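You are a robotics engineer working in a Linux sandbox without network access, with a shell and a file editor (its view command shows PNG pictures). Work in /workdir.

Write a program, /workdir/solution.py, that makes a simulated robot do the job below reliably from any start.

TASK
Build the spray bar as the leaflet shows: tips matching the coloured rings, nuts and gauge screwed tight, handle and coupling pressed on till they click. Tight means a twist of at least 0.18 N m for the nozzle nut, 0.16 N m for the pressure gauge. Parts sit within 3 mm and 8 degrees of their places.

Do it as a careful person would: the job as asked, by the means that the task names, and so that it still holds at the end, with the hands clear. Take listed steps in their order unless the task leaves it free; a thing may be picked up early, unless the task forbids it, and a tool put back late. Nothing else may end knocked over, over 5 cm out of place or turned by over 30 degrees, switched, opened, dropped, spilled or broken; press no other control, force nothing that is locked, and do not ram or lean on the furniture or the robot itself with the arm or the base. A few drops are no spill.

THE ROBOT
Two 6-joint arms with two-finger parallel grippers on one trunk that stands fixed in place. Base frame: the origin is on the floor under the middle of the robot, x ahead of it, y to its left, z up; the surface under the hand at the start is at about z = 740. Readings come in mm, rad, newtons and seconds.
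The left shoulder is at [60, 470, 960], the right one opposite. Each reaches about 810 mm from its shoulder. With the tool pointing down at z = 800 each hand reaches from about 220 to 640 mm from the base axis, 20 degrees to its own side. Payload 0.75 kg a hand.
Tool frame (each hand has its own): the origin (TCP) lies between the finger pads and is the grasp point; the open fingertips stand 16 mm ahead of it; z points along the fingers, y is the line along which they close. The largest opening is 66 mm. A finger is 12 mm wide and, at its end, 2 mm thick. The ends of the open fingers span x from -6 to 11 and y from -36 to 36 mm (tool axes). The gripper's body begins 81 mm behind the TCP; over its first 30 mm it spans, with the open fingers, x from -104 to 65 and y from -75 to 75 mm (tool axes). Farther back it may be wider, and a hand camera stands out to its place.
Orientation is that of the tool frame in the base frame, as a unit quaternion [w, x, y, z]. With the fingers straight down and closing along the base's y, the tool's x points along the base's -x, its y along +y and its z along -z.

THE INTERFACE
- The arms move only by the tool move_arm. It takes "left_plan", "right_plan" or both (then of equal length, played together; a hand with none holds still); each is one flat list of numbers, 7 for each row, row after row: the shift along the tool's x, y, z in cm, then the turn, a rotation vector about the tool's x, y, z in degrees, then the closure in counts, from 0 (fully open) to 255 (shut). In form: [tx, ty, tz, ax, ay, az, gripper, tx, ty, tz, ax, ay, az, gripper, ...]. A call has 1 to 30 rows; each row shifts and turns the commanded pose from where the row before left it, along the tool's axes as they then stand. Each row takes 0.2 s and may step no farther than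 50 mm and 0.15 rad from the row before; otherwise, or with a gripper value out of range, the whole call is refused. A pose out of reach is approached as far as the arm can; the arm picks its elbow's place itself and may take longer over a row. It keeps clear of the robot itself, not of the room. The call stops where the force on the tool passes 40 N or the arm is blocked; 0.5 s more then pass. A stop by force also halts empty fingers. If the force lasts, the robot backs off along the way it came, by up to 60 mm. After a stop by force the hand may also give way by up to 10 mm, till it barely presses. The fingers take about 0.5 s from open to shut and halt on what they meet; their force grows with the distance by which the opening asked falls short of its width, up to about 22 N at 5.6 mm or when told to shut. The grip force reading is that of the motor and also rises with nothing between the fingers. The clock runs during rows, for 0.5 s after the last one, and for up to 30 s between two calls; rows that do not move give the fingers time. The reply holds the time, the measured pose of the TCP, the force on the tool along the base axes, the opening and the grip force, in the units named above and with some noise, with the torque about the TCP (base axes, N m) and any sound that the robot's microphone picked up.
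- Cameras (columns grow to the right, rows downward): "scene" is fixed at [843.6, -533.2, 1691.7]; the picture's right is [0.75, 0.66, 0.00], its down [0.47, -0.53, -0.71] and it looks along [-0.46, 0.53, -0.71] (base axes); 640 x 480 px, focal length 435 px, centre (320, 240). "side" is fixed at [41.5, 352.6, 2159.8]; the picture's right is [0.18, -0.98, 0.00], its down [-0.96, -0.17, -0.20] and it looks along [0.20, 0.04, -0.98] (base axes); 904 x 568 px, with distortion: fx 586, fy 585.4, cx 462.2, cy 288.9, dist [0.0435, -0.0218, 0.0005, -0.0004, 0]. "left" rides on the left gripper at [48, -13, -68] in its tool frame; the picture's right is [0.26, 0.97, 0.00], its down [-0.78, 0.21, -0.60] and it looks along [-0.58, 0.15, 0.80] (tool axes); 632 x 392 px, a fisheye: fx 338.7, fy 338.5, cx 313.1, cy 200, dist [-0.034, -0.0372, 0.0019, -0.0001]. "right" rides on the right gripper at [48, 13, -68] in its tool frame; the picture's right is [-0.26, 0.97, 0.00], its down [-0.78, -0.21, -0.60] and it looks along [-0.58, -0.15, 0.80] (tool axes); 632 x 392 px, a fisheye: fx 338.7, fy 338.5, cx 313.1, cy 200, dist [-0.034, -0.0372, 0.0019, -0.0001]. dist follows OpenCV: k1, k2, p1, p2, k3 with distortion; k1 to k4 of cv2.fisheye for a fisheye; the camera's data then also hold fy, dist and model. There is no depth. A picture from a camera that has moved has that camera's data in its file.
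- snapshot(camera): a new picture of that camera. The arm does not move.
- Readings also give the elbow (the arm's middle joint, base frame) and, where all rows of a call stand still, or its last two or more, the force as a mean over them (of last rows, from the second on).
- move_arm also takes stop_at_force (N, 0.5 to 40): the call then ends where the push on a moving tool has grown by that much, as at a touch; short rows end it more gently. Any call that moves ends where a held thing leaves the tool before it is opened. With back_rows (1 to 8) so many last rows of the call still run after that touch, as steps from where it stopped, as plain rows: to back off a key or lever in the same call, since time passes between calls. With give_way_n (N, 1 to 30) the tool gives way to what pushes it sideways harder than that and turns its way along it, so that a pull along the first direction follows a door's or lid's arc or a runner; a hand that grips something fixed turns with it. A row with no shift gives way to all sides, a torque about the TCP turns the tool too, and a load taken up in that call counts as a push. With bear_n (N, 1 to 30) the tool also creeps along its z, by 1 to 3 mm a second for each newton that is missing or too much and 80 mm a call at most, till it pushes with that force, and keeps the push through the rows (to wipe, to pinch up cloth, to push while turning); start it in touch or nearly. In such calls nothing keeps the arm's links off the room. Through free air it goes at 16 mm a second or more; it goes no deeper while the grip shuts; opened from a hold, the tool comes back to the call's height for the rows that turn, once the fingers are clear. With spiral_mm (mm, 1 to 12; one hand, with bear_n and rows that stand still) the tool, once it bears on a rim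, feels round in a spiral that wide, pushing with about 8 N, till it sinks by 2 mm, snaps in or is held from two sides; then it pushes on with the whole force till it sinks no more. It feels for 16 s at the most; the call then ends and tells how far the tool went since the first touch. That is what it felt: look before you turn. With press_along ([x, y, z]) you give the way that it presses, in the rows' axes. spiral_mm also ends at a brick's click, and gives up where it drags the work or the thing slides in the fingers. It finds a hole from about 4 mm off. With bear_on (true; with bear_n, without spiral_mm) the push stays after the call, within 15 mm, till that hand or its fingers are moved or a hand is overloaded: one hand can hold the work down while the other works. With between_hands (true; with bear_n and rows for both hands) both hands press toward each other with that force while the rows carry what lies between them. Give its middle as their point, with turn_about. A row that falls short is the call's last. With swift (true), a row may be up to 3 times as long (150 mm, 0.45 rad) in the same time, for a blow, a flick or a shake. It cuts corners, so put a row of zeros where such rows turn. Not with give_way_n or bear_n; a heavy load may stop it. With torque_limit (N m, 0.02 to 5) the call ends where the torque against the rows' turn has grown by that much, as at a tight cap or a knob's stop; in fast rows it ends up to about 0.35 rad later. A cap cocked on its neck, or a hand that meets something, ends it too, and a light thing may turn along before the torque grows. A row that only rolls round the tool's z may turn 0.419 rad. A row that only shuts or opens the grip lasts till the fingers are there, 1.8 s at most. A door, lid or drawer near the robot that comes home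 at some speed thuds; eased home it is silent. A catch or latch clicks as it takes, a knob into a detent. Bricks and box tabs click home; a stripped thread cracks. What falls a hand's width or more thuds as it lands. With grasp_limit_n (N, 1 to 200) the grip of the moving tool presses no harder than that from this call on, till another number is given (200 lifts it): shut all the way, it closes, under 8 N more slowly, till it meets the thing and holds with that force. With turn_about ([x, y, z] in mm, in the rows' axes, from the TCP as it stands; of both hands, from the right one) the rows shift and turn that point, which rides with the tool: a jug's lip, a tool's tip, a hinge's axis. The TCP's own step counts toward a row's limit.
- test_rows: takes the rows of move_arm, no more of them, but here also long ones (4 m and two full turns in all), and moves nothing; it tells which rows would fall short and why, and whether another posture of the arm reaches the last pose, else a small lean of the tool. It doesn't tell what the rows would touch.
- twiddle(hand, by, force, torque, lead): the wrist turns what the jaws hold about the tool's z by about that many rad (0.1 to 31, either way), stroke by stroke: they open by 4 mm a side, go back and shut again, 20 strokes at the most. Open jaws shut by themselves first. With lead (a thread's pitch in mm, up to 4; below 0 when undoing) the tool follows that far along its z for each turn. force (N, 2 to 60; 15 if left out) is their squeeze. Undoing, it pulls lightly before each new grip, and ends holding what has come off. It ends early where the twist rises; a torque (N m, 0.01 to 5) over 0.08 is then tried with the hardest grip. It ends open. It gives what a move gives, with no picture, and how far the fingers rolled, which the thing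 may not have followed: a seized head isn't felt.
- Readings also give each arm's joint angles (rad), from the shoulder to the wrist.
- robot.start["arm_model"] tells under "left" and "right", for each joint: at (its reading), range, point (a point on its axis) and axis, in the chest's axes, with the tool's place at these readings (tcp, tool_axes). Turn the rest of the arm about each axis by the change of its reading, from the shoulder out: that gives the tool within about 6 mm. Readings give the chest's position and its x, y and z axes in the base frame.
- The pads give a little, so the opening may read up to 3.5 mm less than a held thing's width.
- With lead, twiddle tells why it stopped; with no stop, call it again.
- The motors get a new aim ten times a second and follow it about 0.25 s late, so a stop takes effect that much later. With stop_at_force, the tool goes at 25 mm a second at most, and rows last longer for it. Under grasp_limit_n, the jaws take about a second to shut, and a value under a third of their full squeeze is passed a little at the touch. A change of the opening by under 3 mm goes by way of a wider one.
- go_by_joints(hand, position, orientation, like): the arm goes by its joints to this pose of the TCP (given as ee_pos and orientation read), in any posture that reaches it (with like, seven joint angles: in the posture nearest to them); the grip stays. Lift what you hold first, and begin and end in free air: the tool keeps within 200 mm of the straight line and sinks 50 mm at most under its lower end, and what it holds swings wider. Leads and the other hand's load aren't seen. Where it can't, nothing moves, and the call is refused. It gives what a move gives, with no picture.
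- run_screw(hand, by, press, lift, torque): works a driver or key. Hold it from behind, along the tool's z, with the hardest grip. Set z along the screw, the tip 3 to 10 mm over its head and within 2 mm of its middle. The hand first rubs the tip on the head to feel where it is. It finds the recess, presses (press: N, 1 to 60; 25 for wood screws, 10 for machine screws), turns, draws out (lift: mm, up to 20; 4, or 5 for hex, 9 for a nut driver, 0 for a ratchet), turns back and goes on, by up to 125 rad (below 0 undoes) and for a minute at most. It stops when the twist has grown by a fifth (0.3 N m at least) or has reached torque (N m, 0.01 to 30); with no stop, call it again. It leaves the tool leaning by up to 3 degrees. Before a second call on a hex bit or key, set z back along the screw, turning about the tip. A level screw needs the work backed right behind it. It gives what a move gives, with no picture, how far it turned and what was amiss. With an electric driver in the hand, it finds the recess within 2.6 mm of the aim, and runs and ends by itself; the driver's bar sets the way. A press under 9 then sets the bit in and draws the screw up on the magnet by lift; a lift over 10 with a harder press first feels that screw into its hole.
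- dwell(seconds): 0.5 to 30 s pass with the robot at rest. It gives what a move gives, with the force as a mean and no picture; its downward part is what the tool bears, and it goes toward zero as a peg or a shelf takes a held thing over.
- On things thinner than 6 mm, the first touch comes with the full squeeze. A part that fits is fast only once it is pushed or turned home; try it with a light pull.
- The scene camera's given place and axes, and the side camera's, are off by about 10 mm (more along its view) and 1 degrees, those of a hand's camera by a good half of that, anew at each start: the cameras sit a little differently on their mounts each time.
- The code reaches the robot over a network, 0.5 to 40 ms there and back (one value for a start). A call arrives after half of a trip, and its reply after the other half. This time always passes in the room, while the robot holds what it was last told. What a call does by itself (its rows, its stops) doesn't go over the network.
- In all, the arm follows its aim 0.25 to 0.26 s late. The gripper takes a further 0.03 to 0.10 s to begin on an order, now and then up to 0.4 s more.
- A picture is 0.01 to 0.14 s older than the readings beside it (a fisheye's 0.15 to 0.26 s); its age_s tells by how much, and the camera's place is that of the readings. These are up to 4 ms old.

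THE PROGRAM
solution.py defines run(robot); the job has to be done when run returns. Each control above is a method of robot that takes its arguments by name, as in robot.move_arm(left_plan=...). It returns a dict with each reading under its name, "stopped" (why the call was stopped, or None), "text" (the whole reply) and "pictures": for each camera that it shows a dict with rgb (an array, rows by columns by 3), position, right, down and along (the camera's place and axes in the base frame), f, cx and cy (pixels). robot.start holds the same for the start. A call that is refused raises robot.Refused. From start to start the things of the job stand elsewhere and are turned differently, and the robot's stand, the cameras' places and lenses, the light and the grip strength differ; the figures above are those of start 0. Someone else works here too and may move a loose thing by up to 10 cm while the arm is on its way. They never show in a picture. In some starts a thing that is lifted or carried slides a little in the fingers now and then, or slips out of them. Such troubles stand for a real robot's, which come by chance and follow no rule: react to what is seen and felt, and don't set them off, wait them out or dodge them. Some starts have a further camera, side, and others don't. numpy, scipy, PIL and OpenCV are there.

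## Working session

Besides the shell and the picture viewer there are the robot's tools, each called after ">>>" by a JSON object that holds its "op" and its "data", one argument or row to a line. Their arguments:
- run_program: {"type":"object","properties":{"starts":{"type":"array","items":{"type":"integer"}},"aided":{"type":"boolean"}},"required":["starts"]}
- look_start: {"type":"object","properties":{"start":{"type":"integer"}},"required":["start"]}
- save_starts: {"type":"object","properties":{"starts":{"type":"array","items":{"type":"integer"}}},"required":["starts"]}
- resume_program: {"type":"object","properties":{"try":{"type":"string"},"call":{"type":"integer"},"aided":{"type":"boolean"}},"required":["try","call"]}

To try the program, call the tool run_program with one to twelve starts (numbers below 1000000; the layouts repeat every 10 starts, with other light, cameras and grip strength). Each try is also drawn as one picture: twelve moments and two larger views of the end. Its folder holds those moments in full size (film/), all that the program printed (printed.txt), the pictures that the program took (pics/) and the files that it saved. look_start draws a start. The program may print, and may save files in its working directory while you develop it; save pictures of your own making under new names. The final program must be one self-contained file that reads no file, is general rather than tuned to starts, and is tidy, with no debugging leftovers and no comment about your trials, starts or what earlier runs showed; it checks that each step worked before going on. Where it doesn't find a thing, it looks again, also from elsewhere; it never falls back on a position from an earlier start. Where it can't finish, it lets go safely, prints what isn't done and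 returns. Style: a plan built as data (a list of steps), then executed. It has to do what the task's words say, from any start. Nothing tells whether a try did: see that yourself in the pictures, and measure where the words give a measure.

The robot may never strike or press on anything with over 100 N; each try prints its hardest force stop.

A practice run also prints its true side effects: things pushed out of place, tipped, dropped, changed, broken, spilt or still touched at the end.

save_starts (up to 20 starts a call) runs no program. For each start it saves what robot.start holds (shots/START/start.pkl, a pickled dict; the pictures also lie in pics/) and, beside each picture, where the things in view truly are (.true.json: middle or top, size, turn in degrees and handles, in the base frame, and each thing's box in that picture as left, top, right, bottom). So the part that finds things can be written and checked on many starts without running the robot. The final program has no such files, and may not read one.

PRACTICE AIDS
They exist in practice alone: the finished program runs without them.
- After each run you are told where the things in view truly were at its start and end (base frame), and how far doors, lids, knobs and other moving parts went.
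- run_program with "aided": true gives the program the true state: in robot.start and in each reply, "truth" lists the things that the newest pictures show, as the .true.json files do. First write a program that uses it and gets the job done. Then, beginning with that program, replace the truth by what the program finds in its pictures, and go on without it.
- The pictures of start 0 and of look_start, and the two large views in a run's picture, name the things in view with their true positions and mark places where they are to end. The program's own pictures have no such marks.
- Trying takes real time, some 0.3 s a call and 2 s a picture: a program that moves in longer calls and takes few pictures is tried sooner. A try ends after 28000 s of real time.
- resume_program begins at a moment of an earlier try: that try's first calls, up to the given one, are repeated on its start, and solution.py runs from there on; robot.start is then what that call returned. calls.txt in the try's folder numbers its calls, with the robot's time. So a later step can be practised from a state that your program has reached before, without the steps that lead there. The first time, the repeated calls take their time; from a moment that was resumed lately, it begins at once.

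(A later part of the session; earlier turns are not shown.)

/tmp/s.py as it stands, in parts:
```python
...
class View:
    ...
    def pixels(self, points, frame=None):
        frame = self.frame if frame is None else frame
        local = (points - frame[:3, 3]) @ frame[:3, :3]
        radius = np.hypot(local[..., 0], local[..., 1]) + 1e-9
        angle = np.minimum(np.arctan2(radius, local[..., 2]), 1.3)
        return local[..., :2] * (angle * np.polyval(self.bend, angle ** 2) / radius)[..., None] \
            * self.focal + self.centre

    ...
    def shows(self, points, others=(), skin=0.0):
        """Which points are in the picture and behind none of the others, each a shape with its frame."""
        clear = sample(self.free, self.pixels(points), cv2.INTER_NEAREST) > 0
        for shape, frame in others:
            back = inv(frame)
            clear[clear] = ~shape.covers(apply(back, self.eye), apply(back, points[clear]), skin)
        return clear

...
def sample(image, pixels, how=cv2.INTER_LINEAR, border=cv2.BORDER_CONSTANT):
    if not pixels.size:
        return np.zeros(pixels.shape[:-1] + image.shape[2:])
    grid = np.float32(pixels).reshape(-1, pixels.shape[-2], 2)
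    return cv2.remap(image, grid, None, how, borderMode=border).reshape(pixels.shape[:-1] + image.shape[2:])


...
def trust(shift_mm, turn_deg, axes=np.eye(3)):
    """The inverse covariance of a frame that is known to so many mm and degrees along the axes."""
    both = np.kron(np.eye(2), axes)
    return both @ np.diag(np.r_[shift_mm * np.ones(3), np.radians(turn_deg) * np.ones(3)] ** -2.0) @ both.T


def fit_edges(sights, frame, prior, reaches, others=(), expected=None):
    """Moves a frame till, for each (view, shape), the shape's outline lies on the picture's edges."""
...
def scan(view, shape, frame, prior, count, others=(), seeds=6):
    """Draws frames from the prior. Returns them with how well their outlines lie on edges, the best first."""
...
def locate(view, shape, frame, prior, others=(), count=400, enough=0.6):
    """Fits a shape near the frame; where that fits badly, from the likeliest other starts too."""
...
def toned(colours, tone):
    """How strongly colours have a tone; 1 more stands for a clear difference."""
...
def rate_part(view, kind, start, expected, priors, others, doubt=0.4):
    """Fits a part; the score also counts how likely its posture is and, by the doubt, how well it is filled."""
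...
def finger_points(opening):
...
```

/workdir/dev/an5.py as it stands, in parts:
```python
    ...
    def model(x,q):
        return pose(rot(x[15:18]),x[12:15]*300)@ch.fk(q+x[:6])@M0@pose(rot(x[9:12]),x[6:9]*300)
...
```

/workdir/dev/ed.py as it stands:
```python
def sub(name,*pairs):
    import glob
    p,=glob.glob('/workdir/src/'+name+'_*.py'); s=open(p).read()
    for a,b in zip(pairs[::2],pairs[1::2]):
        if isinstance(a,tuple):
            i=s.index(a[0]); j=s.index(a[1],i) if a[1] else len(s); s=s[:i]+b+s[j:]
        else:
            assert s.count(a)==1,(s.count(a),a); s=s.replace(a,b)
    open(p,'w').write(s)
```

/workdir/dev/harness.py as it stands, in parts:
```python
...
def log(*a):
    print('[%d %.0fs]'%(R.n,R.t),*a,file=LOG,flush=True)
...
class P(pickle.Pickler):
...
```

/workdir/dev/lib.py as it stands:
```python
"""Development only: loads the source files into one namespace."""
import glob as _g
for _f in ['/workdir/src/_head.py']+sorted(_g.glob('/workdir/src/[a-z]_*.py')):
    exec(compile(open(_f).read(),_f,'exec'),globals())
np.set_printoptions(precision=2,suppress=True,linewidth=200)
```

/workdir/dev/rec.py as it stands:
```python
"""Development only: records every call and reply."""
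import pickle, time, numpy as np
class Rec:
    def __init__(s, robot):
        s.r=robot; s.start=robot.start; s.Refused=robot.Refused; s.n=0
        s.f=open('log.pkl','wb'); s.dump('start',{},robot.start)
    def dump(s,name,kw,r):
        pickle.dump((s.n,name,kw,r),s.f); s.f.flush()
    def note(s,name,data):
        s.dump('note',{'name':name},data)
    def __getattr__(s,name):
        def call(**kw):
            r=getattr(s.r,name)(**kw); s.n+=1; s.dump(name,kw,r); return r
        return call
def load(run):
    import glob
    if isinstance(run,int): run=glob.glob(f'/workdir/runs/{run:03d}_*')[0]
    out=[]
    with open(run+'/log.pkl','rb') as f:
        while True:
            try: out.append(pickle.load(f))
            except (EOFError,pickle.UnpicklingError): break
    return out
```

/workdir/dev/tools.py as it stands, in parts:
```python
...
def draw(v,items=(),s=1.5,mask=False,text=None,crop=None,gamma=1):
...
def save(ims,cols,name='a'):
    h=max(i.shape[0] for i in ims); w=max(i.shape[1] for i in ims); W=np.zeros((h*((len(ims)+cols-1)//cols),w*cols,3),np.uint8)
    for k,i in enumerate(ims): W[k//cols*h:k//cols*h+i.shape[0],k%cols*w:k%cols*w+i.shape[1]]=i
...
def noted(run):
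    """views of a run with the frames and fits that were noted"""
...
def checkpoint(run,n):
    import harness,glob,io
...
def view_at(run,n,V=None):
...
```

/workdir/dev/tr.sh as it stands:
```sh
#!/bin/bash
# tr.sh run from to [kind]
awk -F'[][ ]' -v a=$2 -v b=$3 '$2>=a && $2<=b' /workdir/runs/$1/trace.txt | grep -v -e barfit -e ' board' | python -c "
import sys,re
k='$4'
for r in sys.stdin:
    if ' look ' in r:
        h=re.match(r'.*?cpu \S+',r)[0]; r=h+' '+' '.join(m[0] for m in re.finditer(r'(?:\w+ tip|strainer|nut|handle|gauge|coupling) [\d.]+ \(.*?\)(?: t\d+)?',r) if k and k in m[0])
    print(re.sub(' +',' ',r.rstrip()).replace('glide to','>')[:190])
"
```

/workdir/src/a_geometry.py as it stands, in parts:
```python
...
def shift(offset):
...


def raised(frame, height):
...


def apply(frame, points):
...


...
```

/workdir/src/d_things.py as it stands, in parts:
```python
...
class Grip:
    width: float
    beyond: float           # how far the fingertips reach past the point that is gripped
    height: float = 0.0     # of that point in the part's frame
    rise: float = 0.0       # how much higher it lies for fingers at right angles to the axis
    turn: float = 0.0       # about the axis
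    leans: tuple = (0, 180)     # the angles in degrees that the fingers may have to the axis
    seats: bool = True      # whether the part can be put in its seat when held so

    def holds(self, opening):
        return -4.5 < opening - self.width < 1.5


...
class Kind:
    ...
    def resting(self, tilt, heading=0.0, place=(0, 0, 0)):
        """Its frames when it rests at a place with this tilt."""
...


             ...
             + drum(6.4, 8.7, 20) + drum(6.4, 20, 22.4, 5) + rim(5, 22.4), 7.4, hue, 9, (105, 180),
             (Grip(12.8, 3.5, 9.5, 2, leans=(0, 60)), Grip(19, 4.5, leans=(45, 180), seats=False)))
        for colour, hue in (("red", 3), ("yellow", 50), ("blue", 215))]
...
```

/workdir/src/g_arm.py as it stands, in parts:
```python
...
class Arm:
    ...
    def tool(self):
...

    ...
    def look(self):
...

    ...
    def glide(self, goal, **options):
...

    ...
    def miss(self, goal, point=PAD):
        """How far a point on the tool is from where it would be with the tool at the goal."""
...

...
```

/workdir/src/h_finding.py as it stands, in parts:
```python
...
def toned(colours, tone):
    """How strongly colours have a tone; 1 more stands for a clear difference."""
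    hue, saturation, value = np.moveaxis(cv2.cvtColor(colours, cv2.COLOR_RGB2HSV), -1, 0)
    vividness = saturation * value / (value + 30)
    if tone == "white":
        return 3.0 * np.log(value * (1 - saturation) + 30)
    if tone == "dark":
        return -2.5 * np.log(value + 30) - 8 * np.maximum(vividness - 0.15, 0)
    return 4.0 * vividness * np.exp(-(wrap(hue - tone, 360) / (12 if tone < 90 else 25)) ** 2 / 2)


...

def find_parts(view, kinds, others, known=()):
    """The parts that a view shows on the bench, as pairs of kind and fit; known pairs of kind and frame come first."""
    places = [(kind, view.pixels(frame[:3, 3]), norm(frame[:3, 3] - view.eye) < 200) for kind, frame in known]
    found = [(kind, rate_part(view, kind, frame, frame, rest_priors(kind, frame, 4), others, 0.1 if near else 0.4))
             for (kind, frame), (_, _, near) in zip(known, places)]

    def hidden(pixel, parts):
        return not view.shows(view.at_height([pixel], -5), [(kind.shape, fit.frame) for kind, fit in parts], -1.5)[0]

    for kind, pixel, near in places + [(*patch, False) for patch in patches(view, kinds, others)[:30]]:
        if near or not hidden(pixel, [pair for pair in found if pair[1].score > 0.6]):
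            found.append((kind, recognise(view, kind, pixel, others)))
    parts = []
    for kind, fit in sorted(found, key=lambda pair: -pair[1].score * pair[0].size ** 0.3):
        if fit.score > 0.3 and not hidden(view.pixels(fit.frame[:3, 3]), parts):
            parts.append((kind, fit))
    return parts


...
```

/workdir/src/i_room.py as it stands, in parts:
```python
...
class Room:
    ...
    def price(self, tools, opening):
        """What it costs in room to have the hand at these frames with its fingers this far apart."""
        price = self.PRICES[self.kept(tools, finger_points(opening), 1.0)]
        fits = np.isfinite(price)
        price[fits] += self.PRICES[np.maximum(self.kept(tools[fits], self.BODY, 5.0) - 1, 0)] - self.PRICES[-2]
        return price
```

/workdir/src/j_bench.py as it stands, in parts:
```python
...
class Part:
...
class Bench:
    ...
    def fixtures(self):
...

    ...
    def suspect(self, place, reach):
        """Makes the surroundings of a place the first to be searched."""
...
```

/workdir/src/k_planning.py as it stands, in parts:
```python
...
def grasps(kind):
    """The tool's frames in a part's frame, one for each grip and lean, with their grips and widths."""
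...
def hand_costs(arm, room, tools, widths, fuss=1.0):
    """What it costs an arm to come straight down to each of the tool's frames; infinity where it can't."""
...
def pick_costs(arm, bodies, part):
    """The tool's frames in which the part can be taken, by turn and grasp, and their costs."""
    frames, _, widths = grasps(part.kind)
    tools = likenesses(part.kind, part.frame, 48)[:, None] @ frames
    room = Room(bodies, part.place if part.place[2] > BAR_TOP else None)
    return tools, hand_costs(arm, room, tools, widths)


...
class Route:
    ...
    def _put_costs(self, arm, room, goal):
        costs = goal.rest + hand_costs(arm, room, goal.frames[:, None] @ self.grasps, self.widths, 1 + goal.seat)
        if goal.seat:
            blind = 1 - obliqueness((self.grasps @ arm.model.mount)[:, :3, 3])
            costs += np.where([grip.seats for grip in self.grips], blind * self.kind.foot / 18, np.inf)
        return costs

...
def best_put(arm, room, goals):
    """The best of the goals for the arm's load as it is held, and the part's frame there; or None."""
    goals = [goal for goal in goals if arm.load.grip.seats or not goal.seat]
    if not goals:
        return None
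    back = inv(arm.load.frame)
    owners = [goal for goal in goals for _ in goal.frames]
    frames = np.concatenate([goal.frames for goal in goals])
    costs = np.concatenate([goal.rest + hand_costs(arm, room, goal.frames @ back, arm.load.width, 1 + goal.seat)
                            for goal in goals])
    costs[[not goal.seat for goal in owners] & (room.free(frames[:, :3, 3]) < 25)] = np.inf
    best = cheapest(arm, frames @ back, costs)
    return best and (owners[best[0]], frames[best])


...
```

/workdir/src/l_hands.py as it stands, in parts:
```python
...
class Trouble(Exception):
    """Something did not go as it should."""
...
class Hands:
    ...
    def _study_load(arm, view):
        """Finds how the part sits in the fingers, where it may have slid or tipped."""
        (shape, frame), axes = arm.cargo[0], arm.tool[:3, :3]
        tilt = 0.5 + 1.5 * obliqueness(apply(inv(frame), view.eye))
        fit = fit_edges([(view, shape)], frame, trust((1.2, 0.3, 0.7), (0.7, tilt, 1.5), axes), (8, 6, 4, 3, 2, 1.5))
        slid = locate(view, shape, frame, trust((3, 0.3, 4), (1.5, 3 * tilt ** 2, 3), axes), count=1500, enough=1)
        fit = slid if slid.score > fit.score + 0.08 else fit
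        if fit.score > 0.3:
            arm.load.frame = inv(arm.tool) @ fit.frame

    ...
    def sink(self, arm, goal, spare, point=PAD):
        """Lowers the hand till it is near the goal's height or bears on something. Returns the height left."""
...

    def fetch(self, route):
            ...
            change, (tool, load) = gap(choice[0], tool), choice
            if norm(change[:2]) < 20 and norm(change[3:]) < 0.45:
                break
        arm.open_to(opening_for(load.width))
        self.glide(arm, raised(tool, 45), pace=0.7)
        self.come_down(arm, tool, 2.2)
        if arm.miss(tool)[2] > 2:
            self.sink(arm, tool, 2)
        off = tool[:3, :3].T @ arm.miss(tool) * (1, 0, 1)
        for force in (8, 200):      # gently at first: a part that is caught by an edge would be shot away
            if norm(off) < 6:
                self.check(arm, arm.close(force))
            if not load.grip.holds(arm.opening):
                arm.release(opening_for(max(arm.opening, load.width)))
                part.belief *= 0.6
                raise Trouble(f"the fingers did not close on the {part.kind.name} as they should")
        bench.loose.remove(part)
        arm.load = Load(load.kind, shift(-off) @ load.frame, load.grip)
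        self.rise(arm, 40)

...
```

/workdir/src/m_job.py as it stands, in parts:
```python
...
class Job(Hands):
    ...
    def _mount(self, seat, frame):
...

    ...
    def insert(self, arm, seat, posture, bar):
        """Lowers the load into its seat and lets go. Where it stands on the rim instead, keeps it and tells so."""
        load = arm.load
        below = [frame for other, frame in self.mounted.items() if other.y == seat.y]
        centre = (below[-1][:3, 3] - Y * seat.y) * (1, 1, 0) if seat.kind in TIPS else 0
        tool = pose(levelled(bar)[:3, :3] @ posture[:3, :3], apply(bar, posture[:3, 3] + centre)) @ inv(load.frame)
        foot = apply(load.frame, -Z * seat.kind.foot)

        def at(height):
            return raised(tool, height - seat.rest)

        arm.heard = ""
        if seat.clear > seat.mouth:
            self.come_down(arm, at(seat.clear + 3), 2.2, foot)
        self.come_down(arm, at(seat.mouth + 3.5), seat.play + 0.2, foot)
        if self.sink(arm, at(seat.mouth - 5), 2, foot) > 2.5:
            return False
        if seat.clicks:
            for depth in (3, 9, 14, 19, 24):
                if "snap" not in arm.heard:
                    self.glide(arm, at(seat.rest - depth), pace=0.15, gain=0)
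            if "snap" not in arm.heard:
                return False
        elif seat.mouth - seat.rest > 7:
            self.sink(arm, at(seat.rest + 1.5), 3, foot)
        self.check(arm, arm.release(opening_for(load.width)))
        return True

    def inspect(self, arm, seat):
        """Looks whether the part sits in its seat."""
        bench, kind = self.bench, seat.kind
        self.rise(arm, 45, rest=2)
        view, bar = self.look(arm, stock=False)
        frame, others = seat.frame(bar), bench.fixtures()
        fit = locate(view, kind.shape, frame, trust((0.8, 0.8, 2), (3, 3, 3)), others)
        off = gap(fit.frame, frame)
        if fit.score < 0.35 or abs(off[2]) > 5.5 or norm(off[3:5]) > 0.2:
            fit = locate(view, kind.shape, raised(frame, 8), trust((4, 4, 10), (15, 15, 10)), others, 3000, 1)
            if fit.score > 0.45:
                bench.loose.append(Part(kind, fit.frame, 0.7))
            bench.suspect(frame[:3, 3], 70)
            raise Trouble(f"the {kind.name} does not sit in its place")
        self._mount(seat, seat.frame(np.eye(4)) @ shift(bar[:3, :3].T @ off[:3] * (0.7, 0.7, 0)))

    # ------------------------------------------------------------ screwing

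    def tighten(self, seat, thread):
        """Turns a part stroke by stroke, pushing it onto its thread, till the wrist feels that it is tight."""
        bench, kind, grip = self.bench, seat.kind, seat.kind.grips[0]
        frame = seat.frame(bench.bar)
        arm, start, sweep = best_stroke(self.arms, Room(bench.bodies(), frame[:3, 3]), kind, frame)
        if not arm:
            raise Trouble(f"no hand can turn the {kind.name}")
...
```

View /workdir/v/a.png

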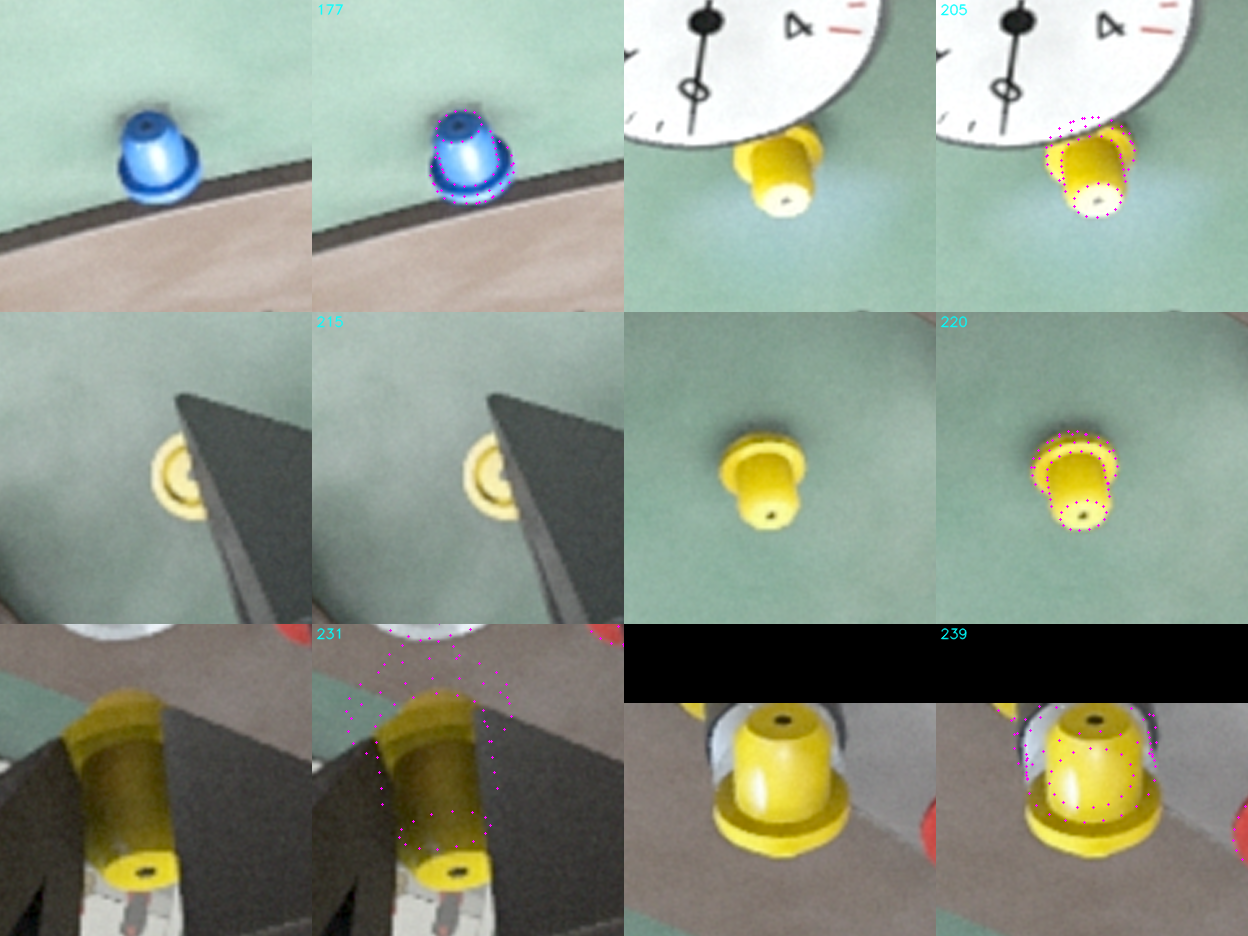

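```bash
cd /workdir; bash dev/tr.sh 026_start52 229 254 | cut -c1-150; python dev/sum.py 026_start52 | grep "s T "; bash dev/tr.sh 026_start52 628 670 | cut -c1-150
```

```text
[229 386s] look right bar (-1.8 -3.7 0.1) 1.01 cpu 2.9
[230 391s] > (-32.7 -347.7 52.0) miss (0.6 0.6 1.0) Fz -6.1 w 32.7
[231 392s] > (-32.7 -347.7 15.0) miss (-1.9 1.1 0.0) Fz 4.9 w 32.7
[232 394s] > (-32.7 -347.7 7.0) miss (1.0 0.2 0.1) Fz 6.2 w 32.7
[233 395s] closed 18.3 5.9 (-30.2 -348.3 6.4)
[234 396s] closed 17.7 22.6 (-30.4 -348.3 6.3)
[235 398s] > (-30.4 -348.3 46.3) miss (-0.2 0.0 -3.1) Fz -7.2 w 17.7
[236 402s] go right (-188.3 100.6 57.3) lean 50 miss (1.0 -3.9 -1.3) q [ 1.28 0.43 0.98 -0.88 1.46 -1.01]
[237 402s] load (3.2 0.0 11.4) change (0.0 0.0 0.0) (0.0 0.0 0.0) wide 0.25/42
[237 402s] look right bar (1.8 0.3 -0.4) 0.25 cpu 0.6
[238 404s] > (-176.1 93.5 13.3) miss (0.9 2.5 1.0) Fz 5.1 w 17.7
[239 406s] > (-176.1 93.5 3.3) miss (0.4 -1.0 1.4) Fz 7.7 w 17.7
[242 410s] > (-175.7 92.7 44.7) miss (-1.0 -2.5 -4.0) Fz -7.2 w 32.7
[242 410s] route blue tip (-178.6 94.1 7.4) right cost 0.2 goals 1 cpu 0.3
[243 413s] go right (-177.3 89.4 107.4) lean 5 miss (1.3 -2.1 -3.1) q [ 0.94 0.73 1.12 0.05 1.2 -0.93]
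[244 413s] look right bar (0.0 0.0 0.3) -0.07 cpu 0.5
[245 415s] > (-194.8 91.5 58.6) miss (-1.5 2.6 6.8) Fz 3.9 w 26.7
[246 417s] > (-194.8 91.5 21.6) miss (0.9 1.3 -1.3) Fz 3.6 w 26.7
[247 418s] > (-194.8 91.5 13.6) miss (-0.2 -0.5 1.3) Fz 3.2 w 26.7
[248 419s] closed 19.8 6.5 (-195.3 90.6 14.1)
[250 423s] TROUBLE the fingers did not close on the blue tip as they should
[251 424s] > (-194.7 92.1 60.6) miss (0.2 -1.8 -3.7) Fz -6.3 w 34.2
[251 424s] route blue tip (-194.7 91.2 7.4) right cost 1.3 goals 1 cpu 0.3
[252 427s] go right (-191.2 87.8 107.4) lean 5 miss (1.5 -1.0 3.8) q [ 0.95 0.75 1.12 0.08 1.24 -1.52]
[253 427s] look right bar (0.0 0.0 0.0) -0.07 cpu 0.4
[253 427s] TROUBLE the blue tip is not as it was seen before
[254 429s] > (-188.3 86.2 138.9) miss (1.0 -0.1 -2.3) Fz -5.9 w 27.3
[254 429s] route blue tip (-190.7 107.1 9.6) right cost 10.7 goals 47 cpu 4.1
358 589s T 1: g c29.4 c30.0 c29.1 ok 0.50 t0.3
450 752s T 2: g c30.0 c29.7 c29.7 ok 0.52 t0.4
517 873s T 3: g c30.0 c29.4 c29.7 ok 0.53 t0.2
568 965s T 4: g g25 c29.4 c29.7 c29.7 c29.4 c30.0 c29.1 c30.0 c30.0 ok 0.42 t0.4
679 1155s T 5: g35 c29.4 c29.7 c29.7 c29.7 c30.0 c30.0 c30.0 c29.7 c29.4 ok 0.64 t0.2
[628 1087s] closed 30.0 22.4 (102.5 426.5 11.4)
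[629 1088s] > (102.5 426.5 51.4) miss (-0.4 -0.9 -1.4) Fz -8.3 w 30.0
[630 1091s] go left (-1.2 141.4 149.6) lean 25 miss (-1.1 3.5 -5.6) q [-0.79 0.5 0.61 0.01 1.03 0. ]
[631 1091s] load (4.1 0.2 14.3) change (-1.0 0.2 -1.5) (-0.1 0.1 0.2) wide 0.67/51
[631 1091s] look left bar (-0.3 -0.5 -0.2) -0.76 cpu 0.2
[632 1092s] > (3.1 138.5 124.2) miss (3.1 -3.5 7.7) Fz -0.4 w 30.0
[633 1095s] > (3.1 138.5 116.2) miss (-1.2 1.7 -4.8) Fz 2.2 w 30.0
[634 1096s] > (3.1 138.5 101.6) miss (0.7 0.1 3.6) Fz 4.8 w 30.0
[635 1097s] > (3.1 138.5 93.6) miss (0.4 0.5 0.2) Fz 4.4 w 30.0
[636 1098s] > (3.1 138.5 85.1) miss (2.3 -0.7 4.6) Fz 9.6 w 30.0
[637 1100s] > (5.3 137.8 132.7) miss (0.4 -1.6 -2.7) Fz -6.3 w 30.0
[638 1102s] go left (-1.5 141.6 147.8) lean 25 miss (-1.6 0.2 -3.5) q [-0.79 0.49 0.6 0. 1.03 -0. ]
[639 1102s] load (4.5 0.2 13.8) change (0.3 0.0 -0.5) (0.1 3.1 -0.3) wide 0.68/51
[639 1102s] look left bar (0.0 -0.3 -1.1) -0.68 cpu 0.1
[640 1104s] > (3.0 137.4 124.5) miss (-0.4 -0.4 3.1) Fz -2.2 w 30.0
[641 1105s] > (3.0 137.4 116.5) miss (-0.1 -0.7 2.7) Fz 4.5 w 30.0
[642 1106s] > (3.0 137.4 101.9) miss (0.6 0.4 -0.7) Fz 3.8 w 30.0
[643 1108s] > (3.0 137.4 93.9) miss (-1.5 -0.9 -0.5) Fz 4.5 w 30.0
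[644 1109s] > (3.0 137.4 108.9) miss (0.9 0.2 0.7) Fz -5.1 w 30.0
[645 1110s] > (3.0 137.4 101.9) miss (-2.3 0.4 -0.8) Fz 2.6 w 30.0
[646 1112s] > (3.0 137.4 93.9) miss (-0.6 2.5 -4.5) Fz 2.4 w 30.0
[647 1113s] > (3.0 137.4 108.9) miss (1.1 -4.0 5.1) Fz -6.4 w 30.0
[648 1114s] > (3.0 137.4 101.9) miss (0.3 0.3 0.6) Fz 3.6 w 30.0
[649 1115s] > (3.0 137.4 93.9) miss (-0.8 0.3 0.5) Fz 3.9 w 30.0
[650 1117s] > (3.0 137.4 85.4) miss (0.2 -0.3 4.0) Fz 8.2 w 30.0
[651 1118s] > (3.2 137.1 132.5) miss (-0.6 1.0 -3.3) Fz -6.7 w 30.0
[652 1120s] go left (-1.7 141.7 147.4) lean 28 miss (1.0 0.6 0.1) q [-0.79 0.55 0.71 -0. 0.92 0.01]
[653 1120s] load (4.5 0.2 13.8) change (-0.0 -0.0 0.0) (-0.0 0.1 0.0) wide 0.67/51
[653 1120s] look left bar (0.4 0.4 -0.5) -0.26 cpu 0.1
[654 1122s] > (3.9 137.9 125.5) miss (0.3 -2.4 4.5) Fz 1.1 w 30.0
[655 1123s] > (3.9 137.9 117.5) miss (-1.1 -0.5 -2.1) Fz 2.5 w 30.0
[656 1124s] > (3.9 137.9 102.9) miss (0.2 1.9 0.9) Fz 3.3 w 30.0
[657 1126s] > (3.9 137.9 94.9) miss (1.1 -1.1 3.0) Fz 6.9 w 30.0
[658 1127s] > (3.9 137.9 86.4) miss (2.4 -2.7 8.7) Fz 11.7 w 30.0
[659 1129s] > (6.4 135.1 138.2) miss (-2.2 -0.4 -5.4) Fz -6.2 w 30.0
[660 1131s] go left (-1.7 141.7 147.4) lean 28 miss (-0.7 2.3 -0.9) q [-0.79 0.55 0.72 0.01 0.92 -0. ]
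[661 1131s] load (5.5 0.2 12.5) change (1.0 -0.0 -1.3) (-0.0 11.3 0.1) wide 0.75/51
[661 1131s] look left bar (0.3 0.2 -0.4) -0.45 cpu 0.2
[662 1133s] > (2.5 136.8 125.2) miss (2.0 -3.6 0.6) Fz -3.1 w 30.0
[663 1134s] > (2.5 136.8 117.2) miss (0.3 -0.0 0.0) Fz 3.1 w 30.0
[664 1135s] > (2.5 136.8 102.6) miss (-0.5 0.3 1.7) Fz 4.8 w 30.0
[665 1136s] > (2.5 136.8 94.6) miss (1.0 -0.9 0.8) Fz 4.0 w 30.0
[666 1138s] > (2.5 136.8 86.1) miss (0.9 -0.7 4.1) Fz 6.9 w 30.0
[667 1139s] > (2.5 136.8 83.1) miss (1.1 -1.1 7.1) Fz 7.6 w 30.0
[668 1141s] > (3.6 135.8 133.3) miss (0.2 2.2 -2.1) Fz -6.9 w 30.0
[669 1142s] go left (-2.5 142.6 146.3) lean 40 miss (0.2 -0.8 2.0) q [-0.79 0.66 1. 0.01 0.54 -0.01]
[670 1142s] load (5.5 0.2 12.6) change (-0.0 0.0 0.0) (0.0 -0.0 -0.0) wide 0.75/51
[670 1142s] look left bar (0.7 0.6 0.2) 0.18 cpu 0.2
```

```bash
cd /workdir/dev; grep -E "^\[(631|639|653|661|670) " ../runs/026_start52/trace.txt | grep -E "board|barfit"; bash tr.sh 026_start52 671 679 | cut -c1-150; cat > u15.py <<'EOF'
from tools import *
V=noted(sys.argv[1]); ims=[]
for n in map(int,sys.argv[2:]):
    v=min(V,key=lambda v:abs(v.n-n)); v.free=v.lens
    ims+=[draw(v,v.items+[(BOARD,np.eye(4))],s=1,text=str(v.n),gamma=.7)]
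save(ims,2)
EOF
python u15.py 026_start52 631 653 670 237
```

```text
[631 1091s]   board True 0.75/246 moved (0.4 -0.2 0.8)
[631 1091s]   barfit ['0.50/257']
[639 1102s]   board True 0.73/248 moved (-0.1 0.3 -0.8)
[639 1102s]   barfit ['0.44/258']
[653 1120s]   board True 0.71/218 moved (0.0 -0.1 0.2)
[653 1120s]   barfit ['0.42/315']
[661 1131s]   board True 0.72/226 moved (-0.1 0.0 0.0)
[661 1131s]   barfit ['0.41/294']
[670 1142s]   board True 0.60/158 moved (0.0 0.0 -0.2)
[670 1142s]   barfit ['0.54/435']
[671 1144s] > (2.6 139.1 125.2) miss (0.1 -0.4 0.1) Fz 3.8 w 30.0
[672 1145s] > (2.6 139.1 117.2) miss (1.5 -0.0 3.8) Fz 0.0 w 30.0
[673 1147s] > (2.6 139.1 102.6) miss (-0.7 2.7 -0.9) Fz 5.1 w 30.0
[674 1148s] > (2.6 139.1 94.6) miss (-1.0 -0.2 -3.0) Fz 2.8 w 30.0
[675 1150s] > (2.6 139.1 86.1) miss (-1.0 0.2 0.2) Fz 3.8 w 30.0
[678 1155s] > (1.5 139.3 131.0) miss (-1.0 0.8 -1.8) Fz -7.1 w 45.0
[679 1155s] look left bar (0.7 0.8 0.1) 0.22 cpu 0.1
[679 1155s] mounted nut (-0.1 140.6 85.0) 0.72/50 (-0.4 141.5 85.6) tilt 0.2
[679 1155s] STEP tighten the nut on nozzle 5
```

View /workdir/v/a.png

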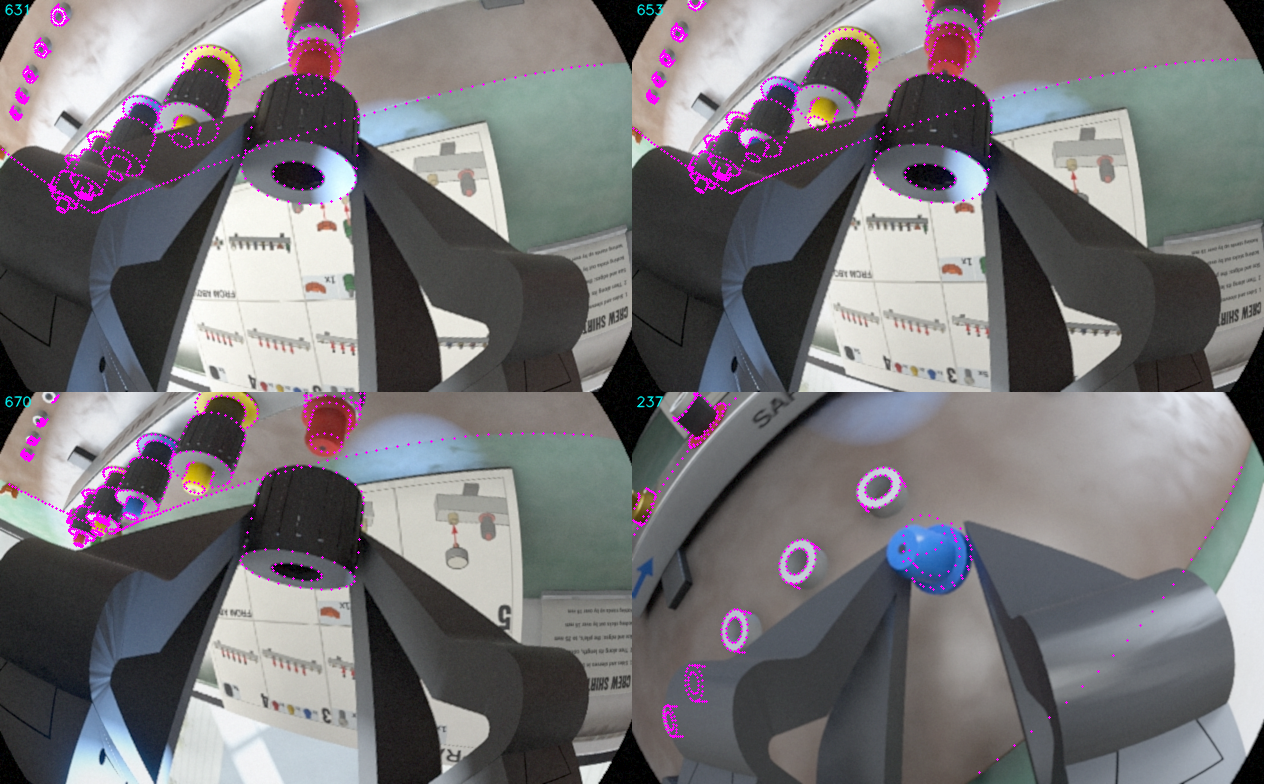

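```bash
cd /workdir/dev; cat > e38.py <<'EOF'
from ed import sub
sub('d',
'Grip(12.8, 3.5, 9.5, 2, leans=(0, 60)), Grip(19, 4.5, leans=(45, 180), seats=False))','Grip(12.8, 3.5, 9.5, 2, leans=(0, 85)), Grip(19, 4.5, leans=(45, 180), firm=False))',
'    seats: bool = True      # whether the part can be put in its seat when held so','    firm: bool = True       # if not, the part may swing round in the fingers and is only carried so')
sub('i','finger_points(opening), 1.0)]','finger_points(opening), 0.0)]')
sub('k',
'np.where([grip.seats for grip in self.grips], blind * self.kind.foot / 18, np.inf)','np.where([grip.firm for grip in self.grips], blind * self.kind.foot / 18, np.inf)',
'if arm.load.grip.seats or','if arm.load.grip.firm or',
'''    frames, _, widths = grasps(part.kind)''','''    frames, grips, widths = grasps(part.kind)''',
'''    return tools, hand_costs(arm, room, tools, widths)
''','''    return tools, hand_costs(arm, room, tools, widths) + [0 if grip.firm else 2.5 for grip in grips]
''')
sub('h',
'''    """How strongly colours have a tone; 1 more stands for a clear difference."""''','''    """How strongly colours have a tone: above 0 they may have it, and 1 more stands for a clear difference."""''',
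'3.0 * np.log(value * (1 - saturation) + 30)','3.0 * np.log((value * (1 - saturation) + 30) / 80)',
'-2.5 * np.log(value + 30) -','-2.5 * np.log((value + 30) / 200) -',
'''def find_parts(''','''def find_perched(view, kind, bar, y, tops, others):
    """The fit of a part that has come to rest askew on its seat, at one of the heights, or on the bar beside it."""
    headings, prior = np.arange(12) * np.pi / 6, trust((5, 5, 3), 10)
    frames = [kind.resting(tilt, headings, (0, y, top - 3)) for tilt in (10, 40, 70, 100, 135, 170) for top in tops]
    frames += [kind.resting(tilt, headings, (0, y + side, BAR_TOP)) for tilt in (0, *kind.rests) for side in (-35, 35)]
    starts = []
    for frame in bar @ np.concatenate(frames):
        (start,), (score,) = scan(view, kind.shape, frame, prior, 150, seeds=1)
        core = view.pixels(apply(start, kind.size / 3 * DRAWS[None, :30, :3]))
        starts.append((score * np.mean(toned(sample(view.image, core), kind.tone) > 0.4), start, frame))
    fits = [rate_part(view, kind, start, frame, [prior], others)
            for score, start, frame in sorted(starts, key=lambda start: -start[0])[:12] if score > 0.2]
    return max(fits, key=lambda fit: fit.score, default=Fit(bar))


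def find_parts(''')
sub('l',
'''        slid = locate(view, shape, frame, trust((3, 0.3, 4), (1.5, 3 * tilt ** 2, 3), axes), count=1500, enough=1)
''','''        play = (1.5, 3 * tilt ** 2, 3) if arm.load.grip.firm else 18
        slid = locate(view, shape, frame, trust((3, 0.3, 4), play, axes), count=3000, enough=1)
''',
'''        off = tool[:3, :3].T @ arm.miss(tool) * (1, 0, 1)
        for force''','''        for force''',
'if norm(off) < 6:','if norm(arm.miss(tool)) < 7:',
'''        bench.loose.remove(part)
''','''        bench.loose.remove(part)
        off = tool[:3, :3].T @ arm.miss(tool) * (1, 0, 1)
''')
sub('m',
'''        if self.sink(arm, at(seat.mouth - 5), 2, foot) > 2.5:
''','''        if self.sink(arm, at(seat.mouth - (5 if seat.clicks else 7)), 2, foot) > 2.8:
''',
'elif seat.mouth - seat.rest > 7:','elif seat.mouth - seat.rest > 10:',
('    def inspect(','    # ------------------------------------------------------------ screwing'),
'''    def inspect(self, arm, seat):
        """Looks whether the part sits in its seat; if it doesn't seem to, once more from farther back."""
        bench, kind = self.bench, seat.kind
        for up, back in ((45, 0), (10, 35)):
            self.glide(arm, raised(arm.tool, up) @ shift(-Z * back), pace=0.4, rest=2)
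            view, bar = self.look(arm, stock=bool(back))
            frame, others = seat.frame(bar), bench.fixtures()
            fit = locate(view, kind.shape, frame, trust((0.8, 0.8, 2), (3, 3, 3)), others)
            off = gap(fit.frame, frame)
            if fit.score > 0.35 and abs(off[2]) < 5.5 and norm(off[3:5]) < 0.2:
                return self._mount(seat, seat.frame(np.eye(4)) @ shift(bar[:3, :3].T @ off[:3] * (0.7, 0.7, 0)))
        fit = find_perched(view, kind, bar, seat.y, {seat.mouth, seat.clear}, others)
        if fit.score > 0.4:
            bench.loose.append(Part(kind, fit.frame, 0.7))
        bench.suspect(frame[:3, 3], 70)
        raise Trouble(f"the {kind.name} does not sit in its place")

''')
EOF
python e38.py; python u13.py; cat > u16.py <<'EOF'
from tools import *
import harness; harness.log=lambda *a:None
V=noted('026_start54'); ims=[]; P=np.array([0,70,92.])
c=[v for v in V if v.n>=239 and v.shows(P[None])[0] and norm(v.eye-P)<300]
for v in c[:6]:
    v,job,arm=view_at('026_start54',v.n,V); job,_=checkpoint('026_start54',203); b=job.bench; bar=v.items[0][1]; o=b.fixtures()
    frame=bar@shift((0,70,80.7+7.4)); fit=locate(v,TIPS[1].shape,frame,trust((.8,.8,2),3),o); off=gap(fit.frame,frame)
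    t=time.time(); f=find_perched(v,TIPS[1],bar,70,{86.7},o)
    print(v.n,'d %.0f'%norm(v.eye-P),'seat %.2f'%fit.score,off[2].round(1),norm(off[3:5]).round(2),'perched %.2f'%f.score,f.frame[:3,3],f.frame[:3,2],'%.1f s'%(time.time()-t),'| none: %.2f'%find_perched(v,TIPS[0],bar,140,{86.7},o).score,'%.2f'%find_perched(v,TIPS[1],bar,140,{86.7},o).score,'%.2f'%find_perched(v,NUT,bar,0,{80,103},o).score)
    ims.append(draw(v,[(TIPS[1].shape,f.frame)],s=2.6,crop=(P,40),gamma=.7))
V=noted('026_start52'); v,job,arm=view_at('026_start52',237,V); s,f=v.items[1]; tool=v.frame@inv(arm.model.mount)
t=time.time(); fit=locate(v,s,f,trust((3,.3,4),18,tool[:3,:3]),count=3000,enough=1); print(fit.score,np.degrees(gap(fit.frame,f)[3:]),time.time()-t)
ims.append(draw(v,[(s,fit.frame)],s=1.8,crop=(f[:3,3],58),gamma=.7))
V=noted('026_start54'); v,job,arm=view_at('026_start54',231,V); s,f=v.items[1]; tool=v.frame@inv(arm.model.mount)
f=raised(f,2.7); fit=fit_edges([(v,s)],f,trust((1.2,.3,.7),(.7,2,1.5),tool[:3,:3]),(8,6,4,3,2,1.5)); print(fit.score,gap(fit.frame,f)); ims.append(draw(v,[(s,fit.frame)],s=1.8,crop=(f[:3,3],58),gamma=.7))
fit=locate(v,s,f,trust((3,.3,4),(1.5,12,3),tool[:3,:3]),count=3000,enough=1); print(fit.score,gap(fit.frame,f)); ims.append(draw(v,[(s,fit.frame)],s=1.8,crop=(f[:3,3],58),gamma=.7))
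save(ims,5)
EOF
python u16.py
```

```text
15 [ 1.23 -0.27  0.  ]
   right []
   left []
  no route
36 [-16.92   1.36  -0.  ]
   right []
   left [(12, 45, 3.8), (12, 50, 4.2)]
  route 7.4 left w 12.8 pick lean 45 cam down -> seat [-30.25 140.73  88.1 ] tilt 0 lean 45
245 [-16.25   2.33  -0.  ]
   right []
   left [(12, 44, 4.0)]
  route 7.5 left w 12.8 pick lean 45 cam down -> seat [-30.12 141.64  88.1 ] tilt 0 lean 45
L4
   right [(12, 17, 0.3), (12, 17, 0.3), (12, 22, 0.5), (12, 22, 0.5), (12, 27, 0.7)]
   left []
  route 8.1 right w 12.8 pick lean 43 cam up -> seat [ 0.49  0.05 88.1 ] tilt 0 lean 60
L2
   right [(12, 25, 0.6), (12, 20, 0.7), (12, 30, 0.8), (12, 30, 1.3), (12, 35, 1.5)]
   left []
  route 11.0 right w 12.8 pick lean 35 cam up -> mat [-214.   -214.8     8.09] tilt 10 lean 60
239 d 129 seat 0.40 -5.7 0.05 perched 0.58 [-0.43 69.09 94.01] [-0.74 -0.67 -0.03] 0.4 s | none: 0.14 0.25 0.30
241 d 252 seat 0.66 -2.8 0.03 perched 0.26 [ -4.48 110.28  58.9 ] [-0.51 -0.18  0.84] 0.2 s | none: 0.00 0.26 0.52
243 d 267 seat 0.52 -1.8 0.11 perched 0.63 [ 0.68 71.42 92.48] [-0.73 -0.68 -0.11] 0.4 s | none: 0.21 0.32 0.25
247 d 211 seat 0.52 -2.3 0.12 perched 0.58 [-0.35 69.4  94.01] [-0.73 -0.67 -0.08] 0.5 s | none: 0.00 0.33 0.23
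272 d 225 seat 0.00 0.0 0.0 perched 0.14 [-1.6  24.46 64.36] [-0.5  -0.82 -0.26] 0.1 s | none: 0.00 0.00 0.19
294 d 299 seat 0.00 0.0 0.0 perched 0.08 [ 0.92 25.14 63.81] [-0.82 -0.52 -0.23] 0.1 s | none: 0.18 0.00 0.37
0.46579983583007173 [-17.79  10.71  -0.14] 0.058936357498168945
0.28926209729224595 [ 0.65  0.98  0.4  -0.02  0.02 -0.01]
0.7795587178063336 [ 3.22  5.17  0.45  0.07 -0.05  0.01]
```

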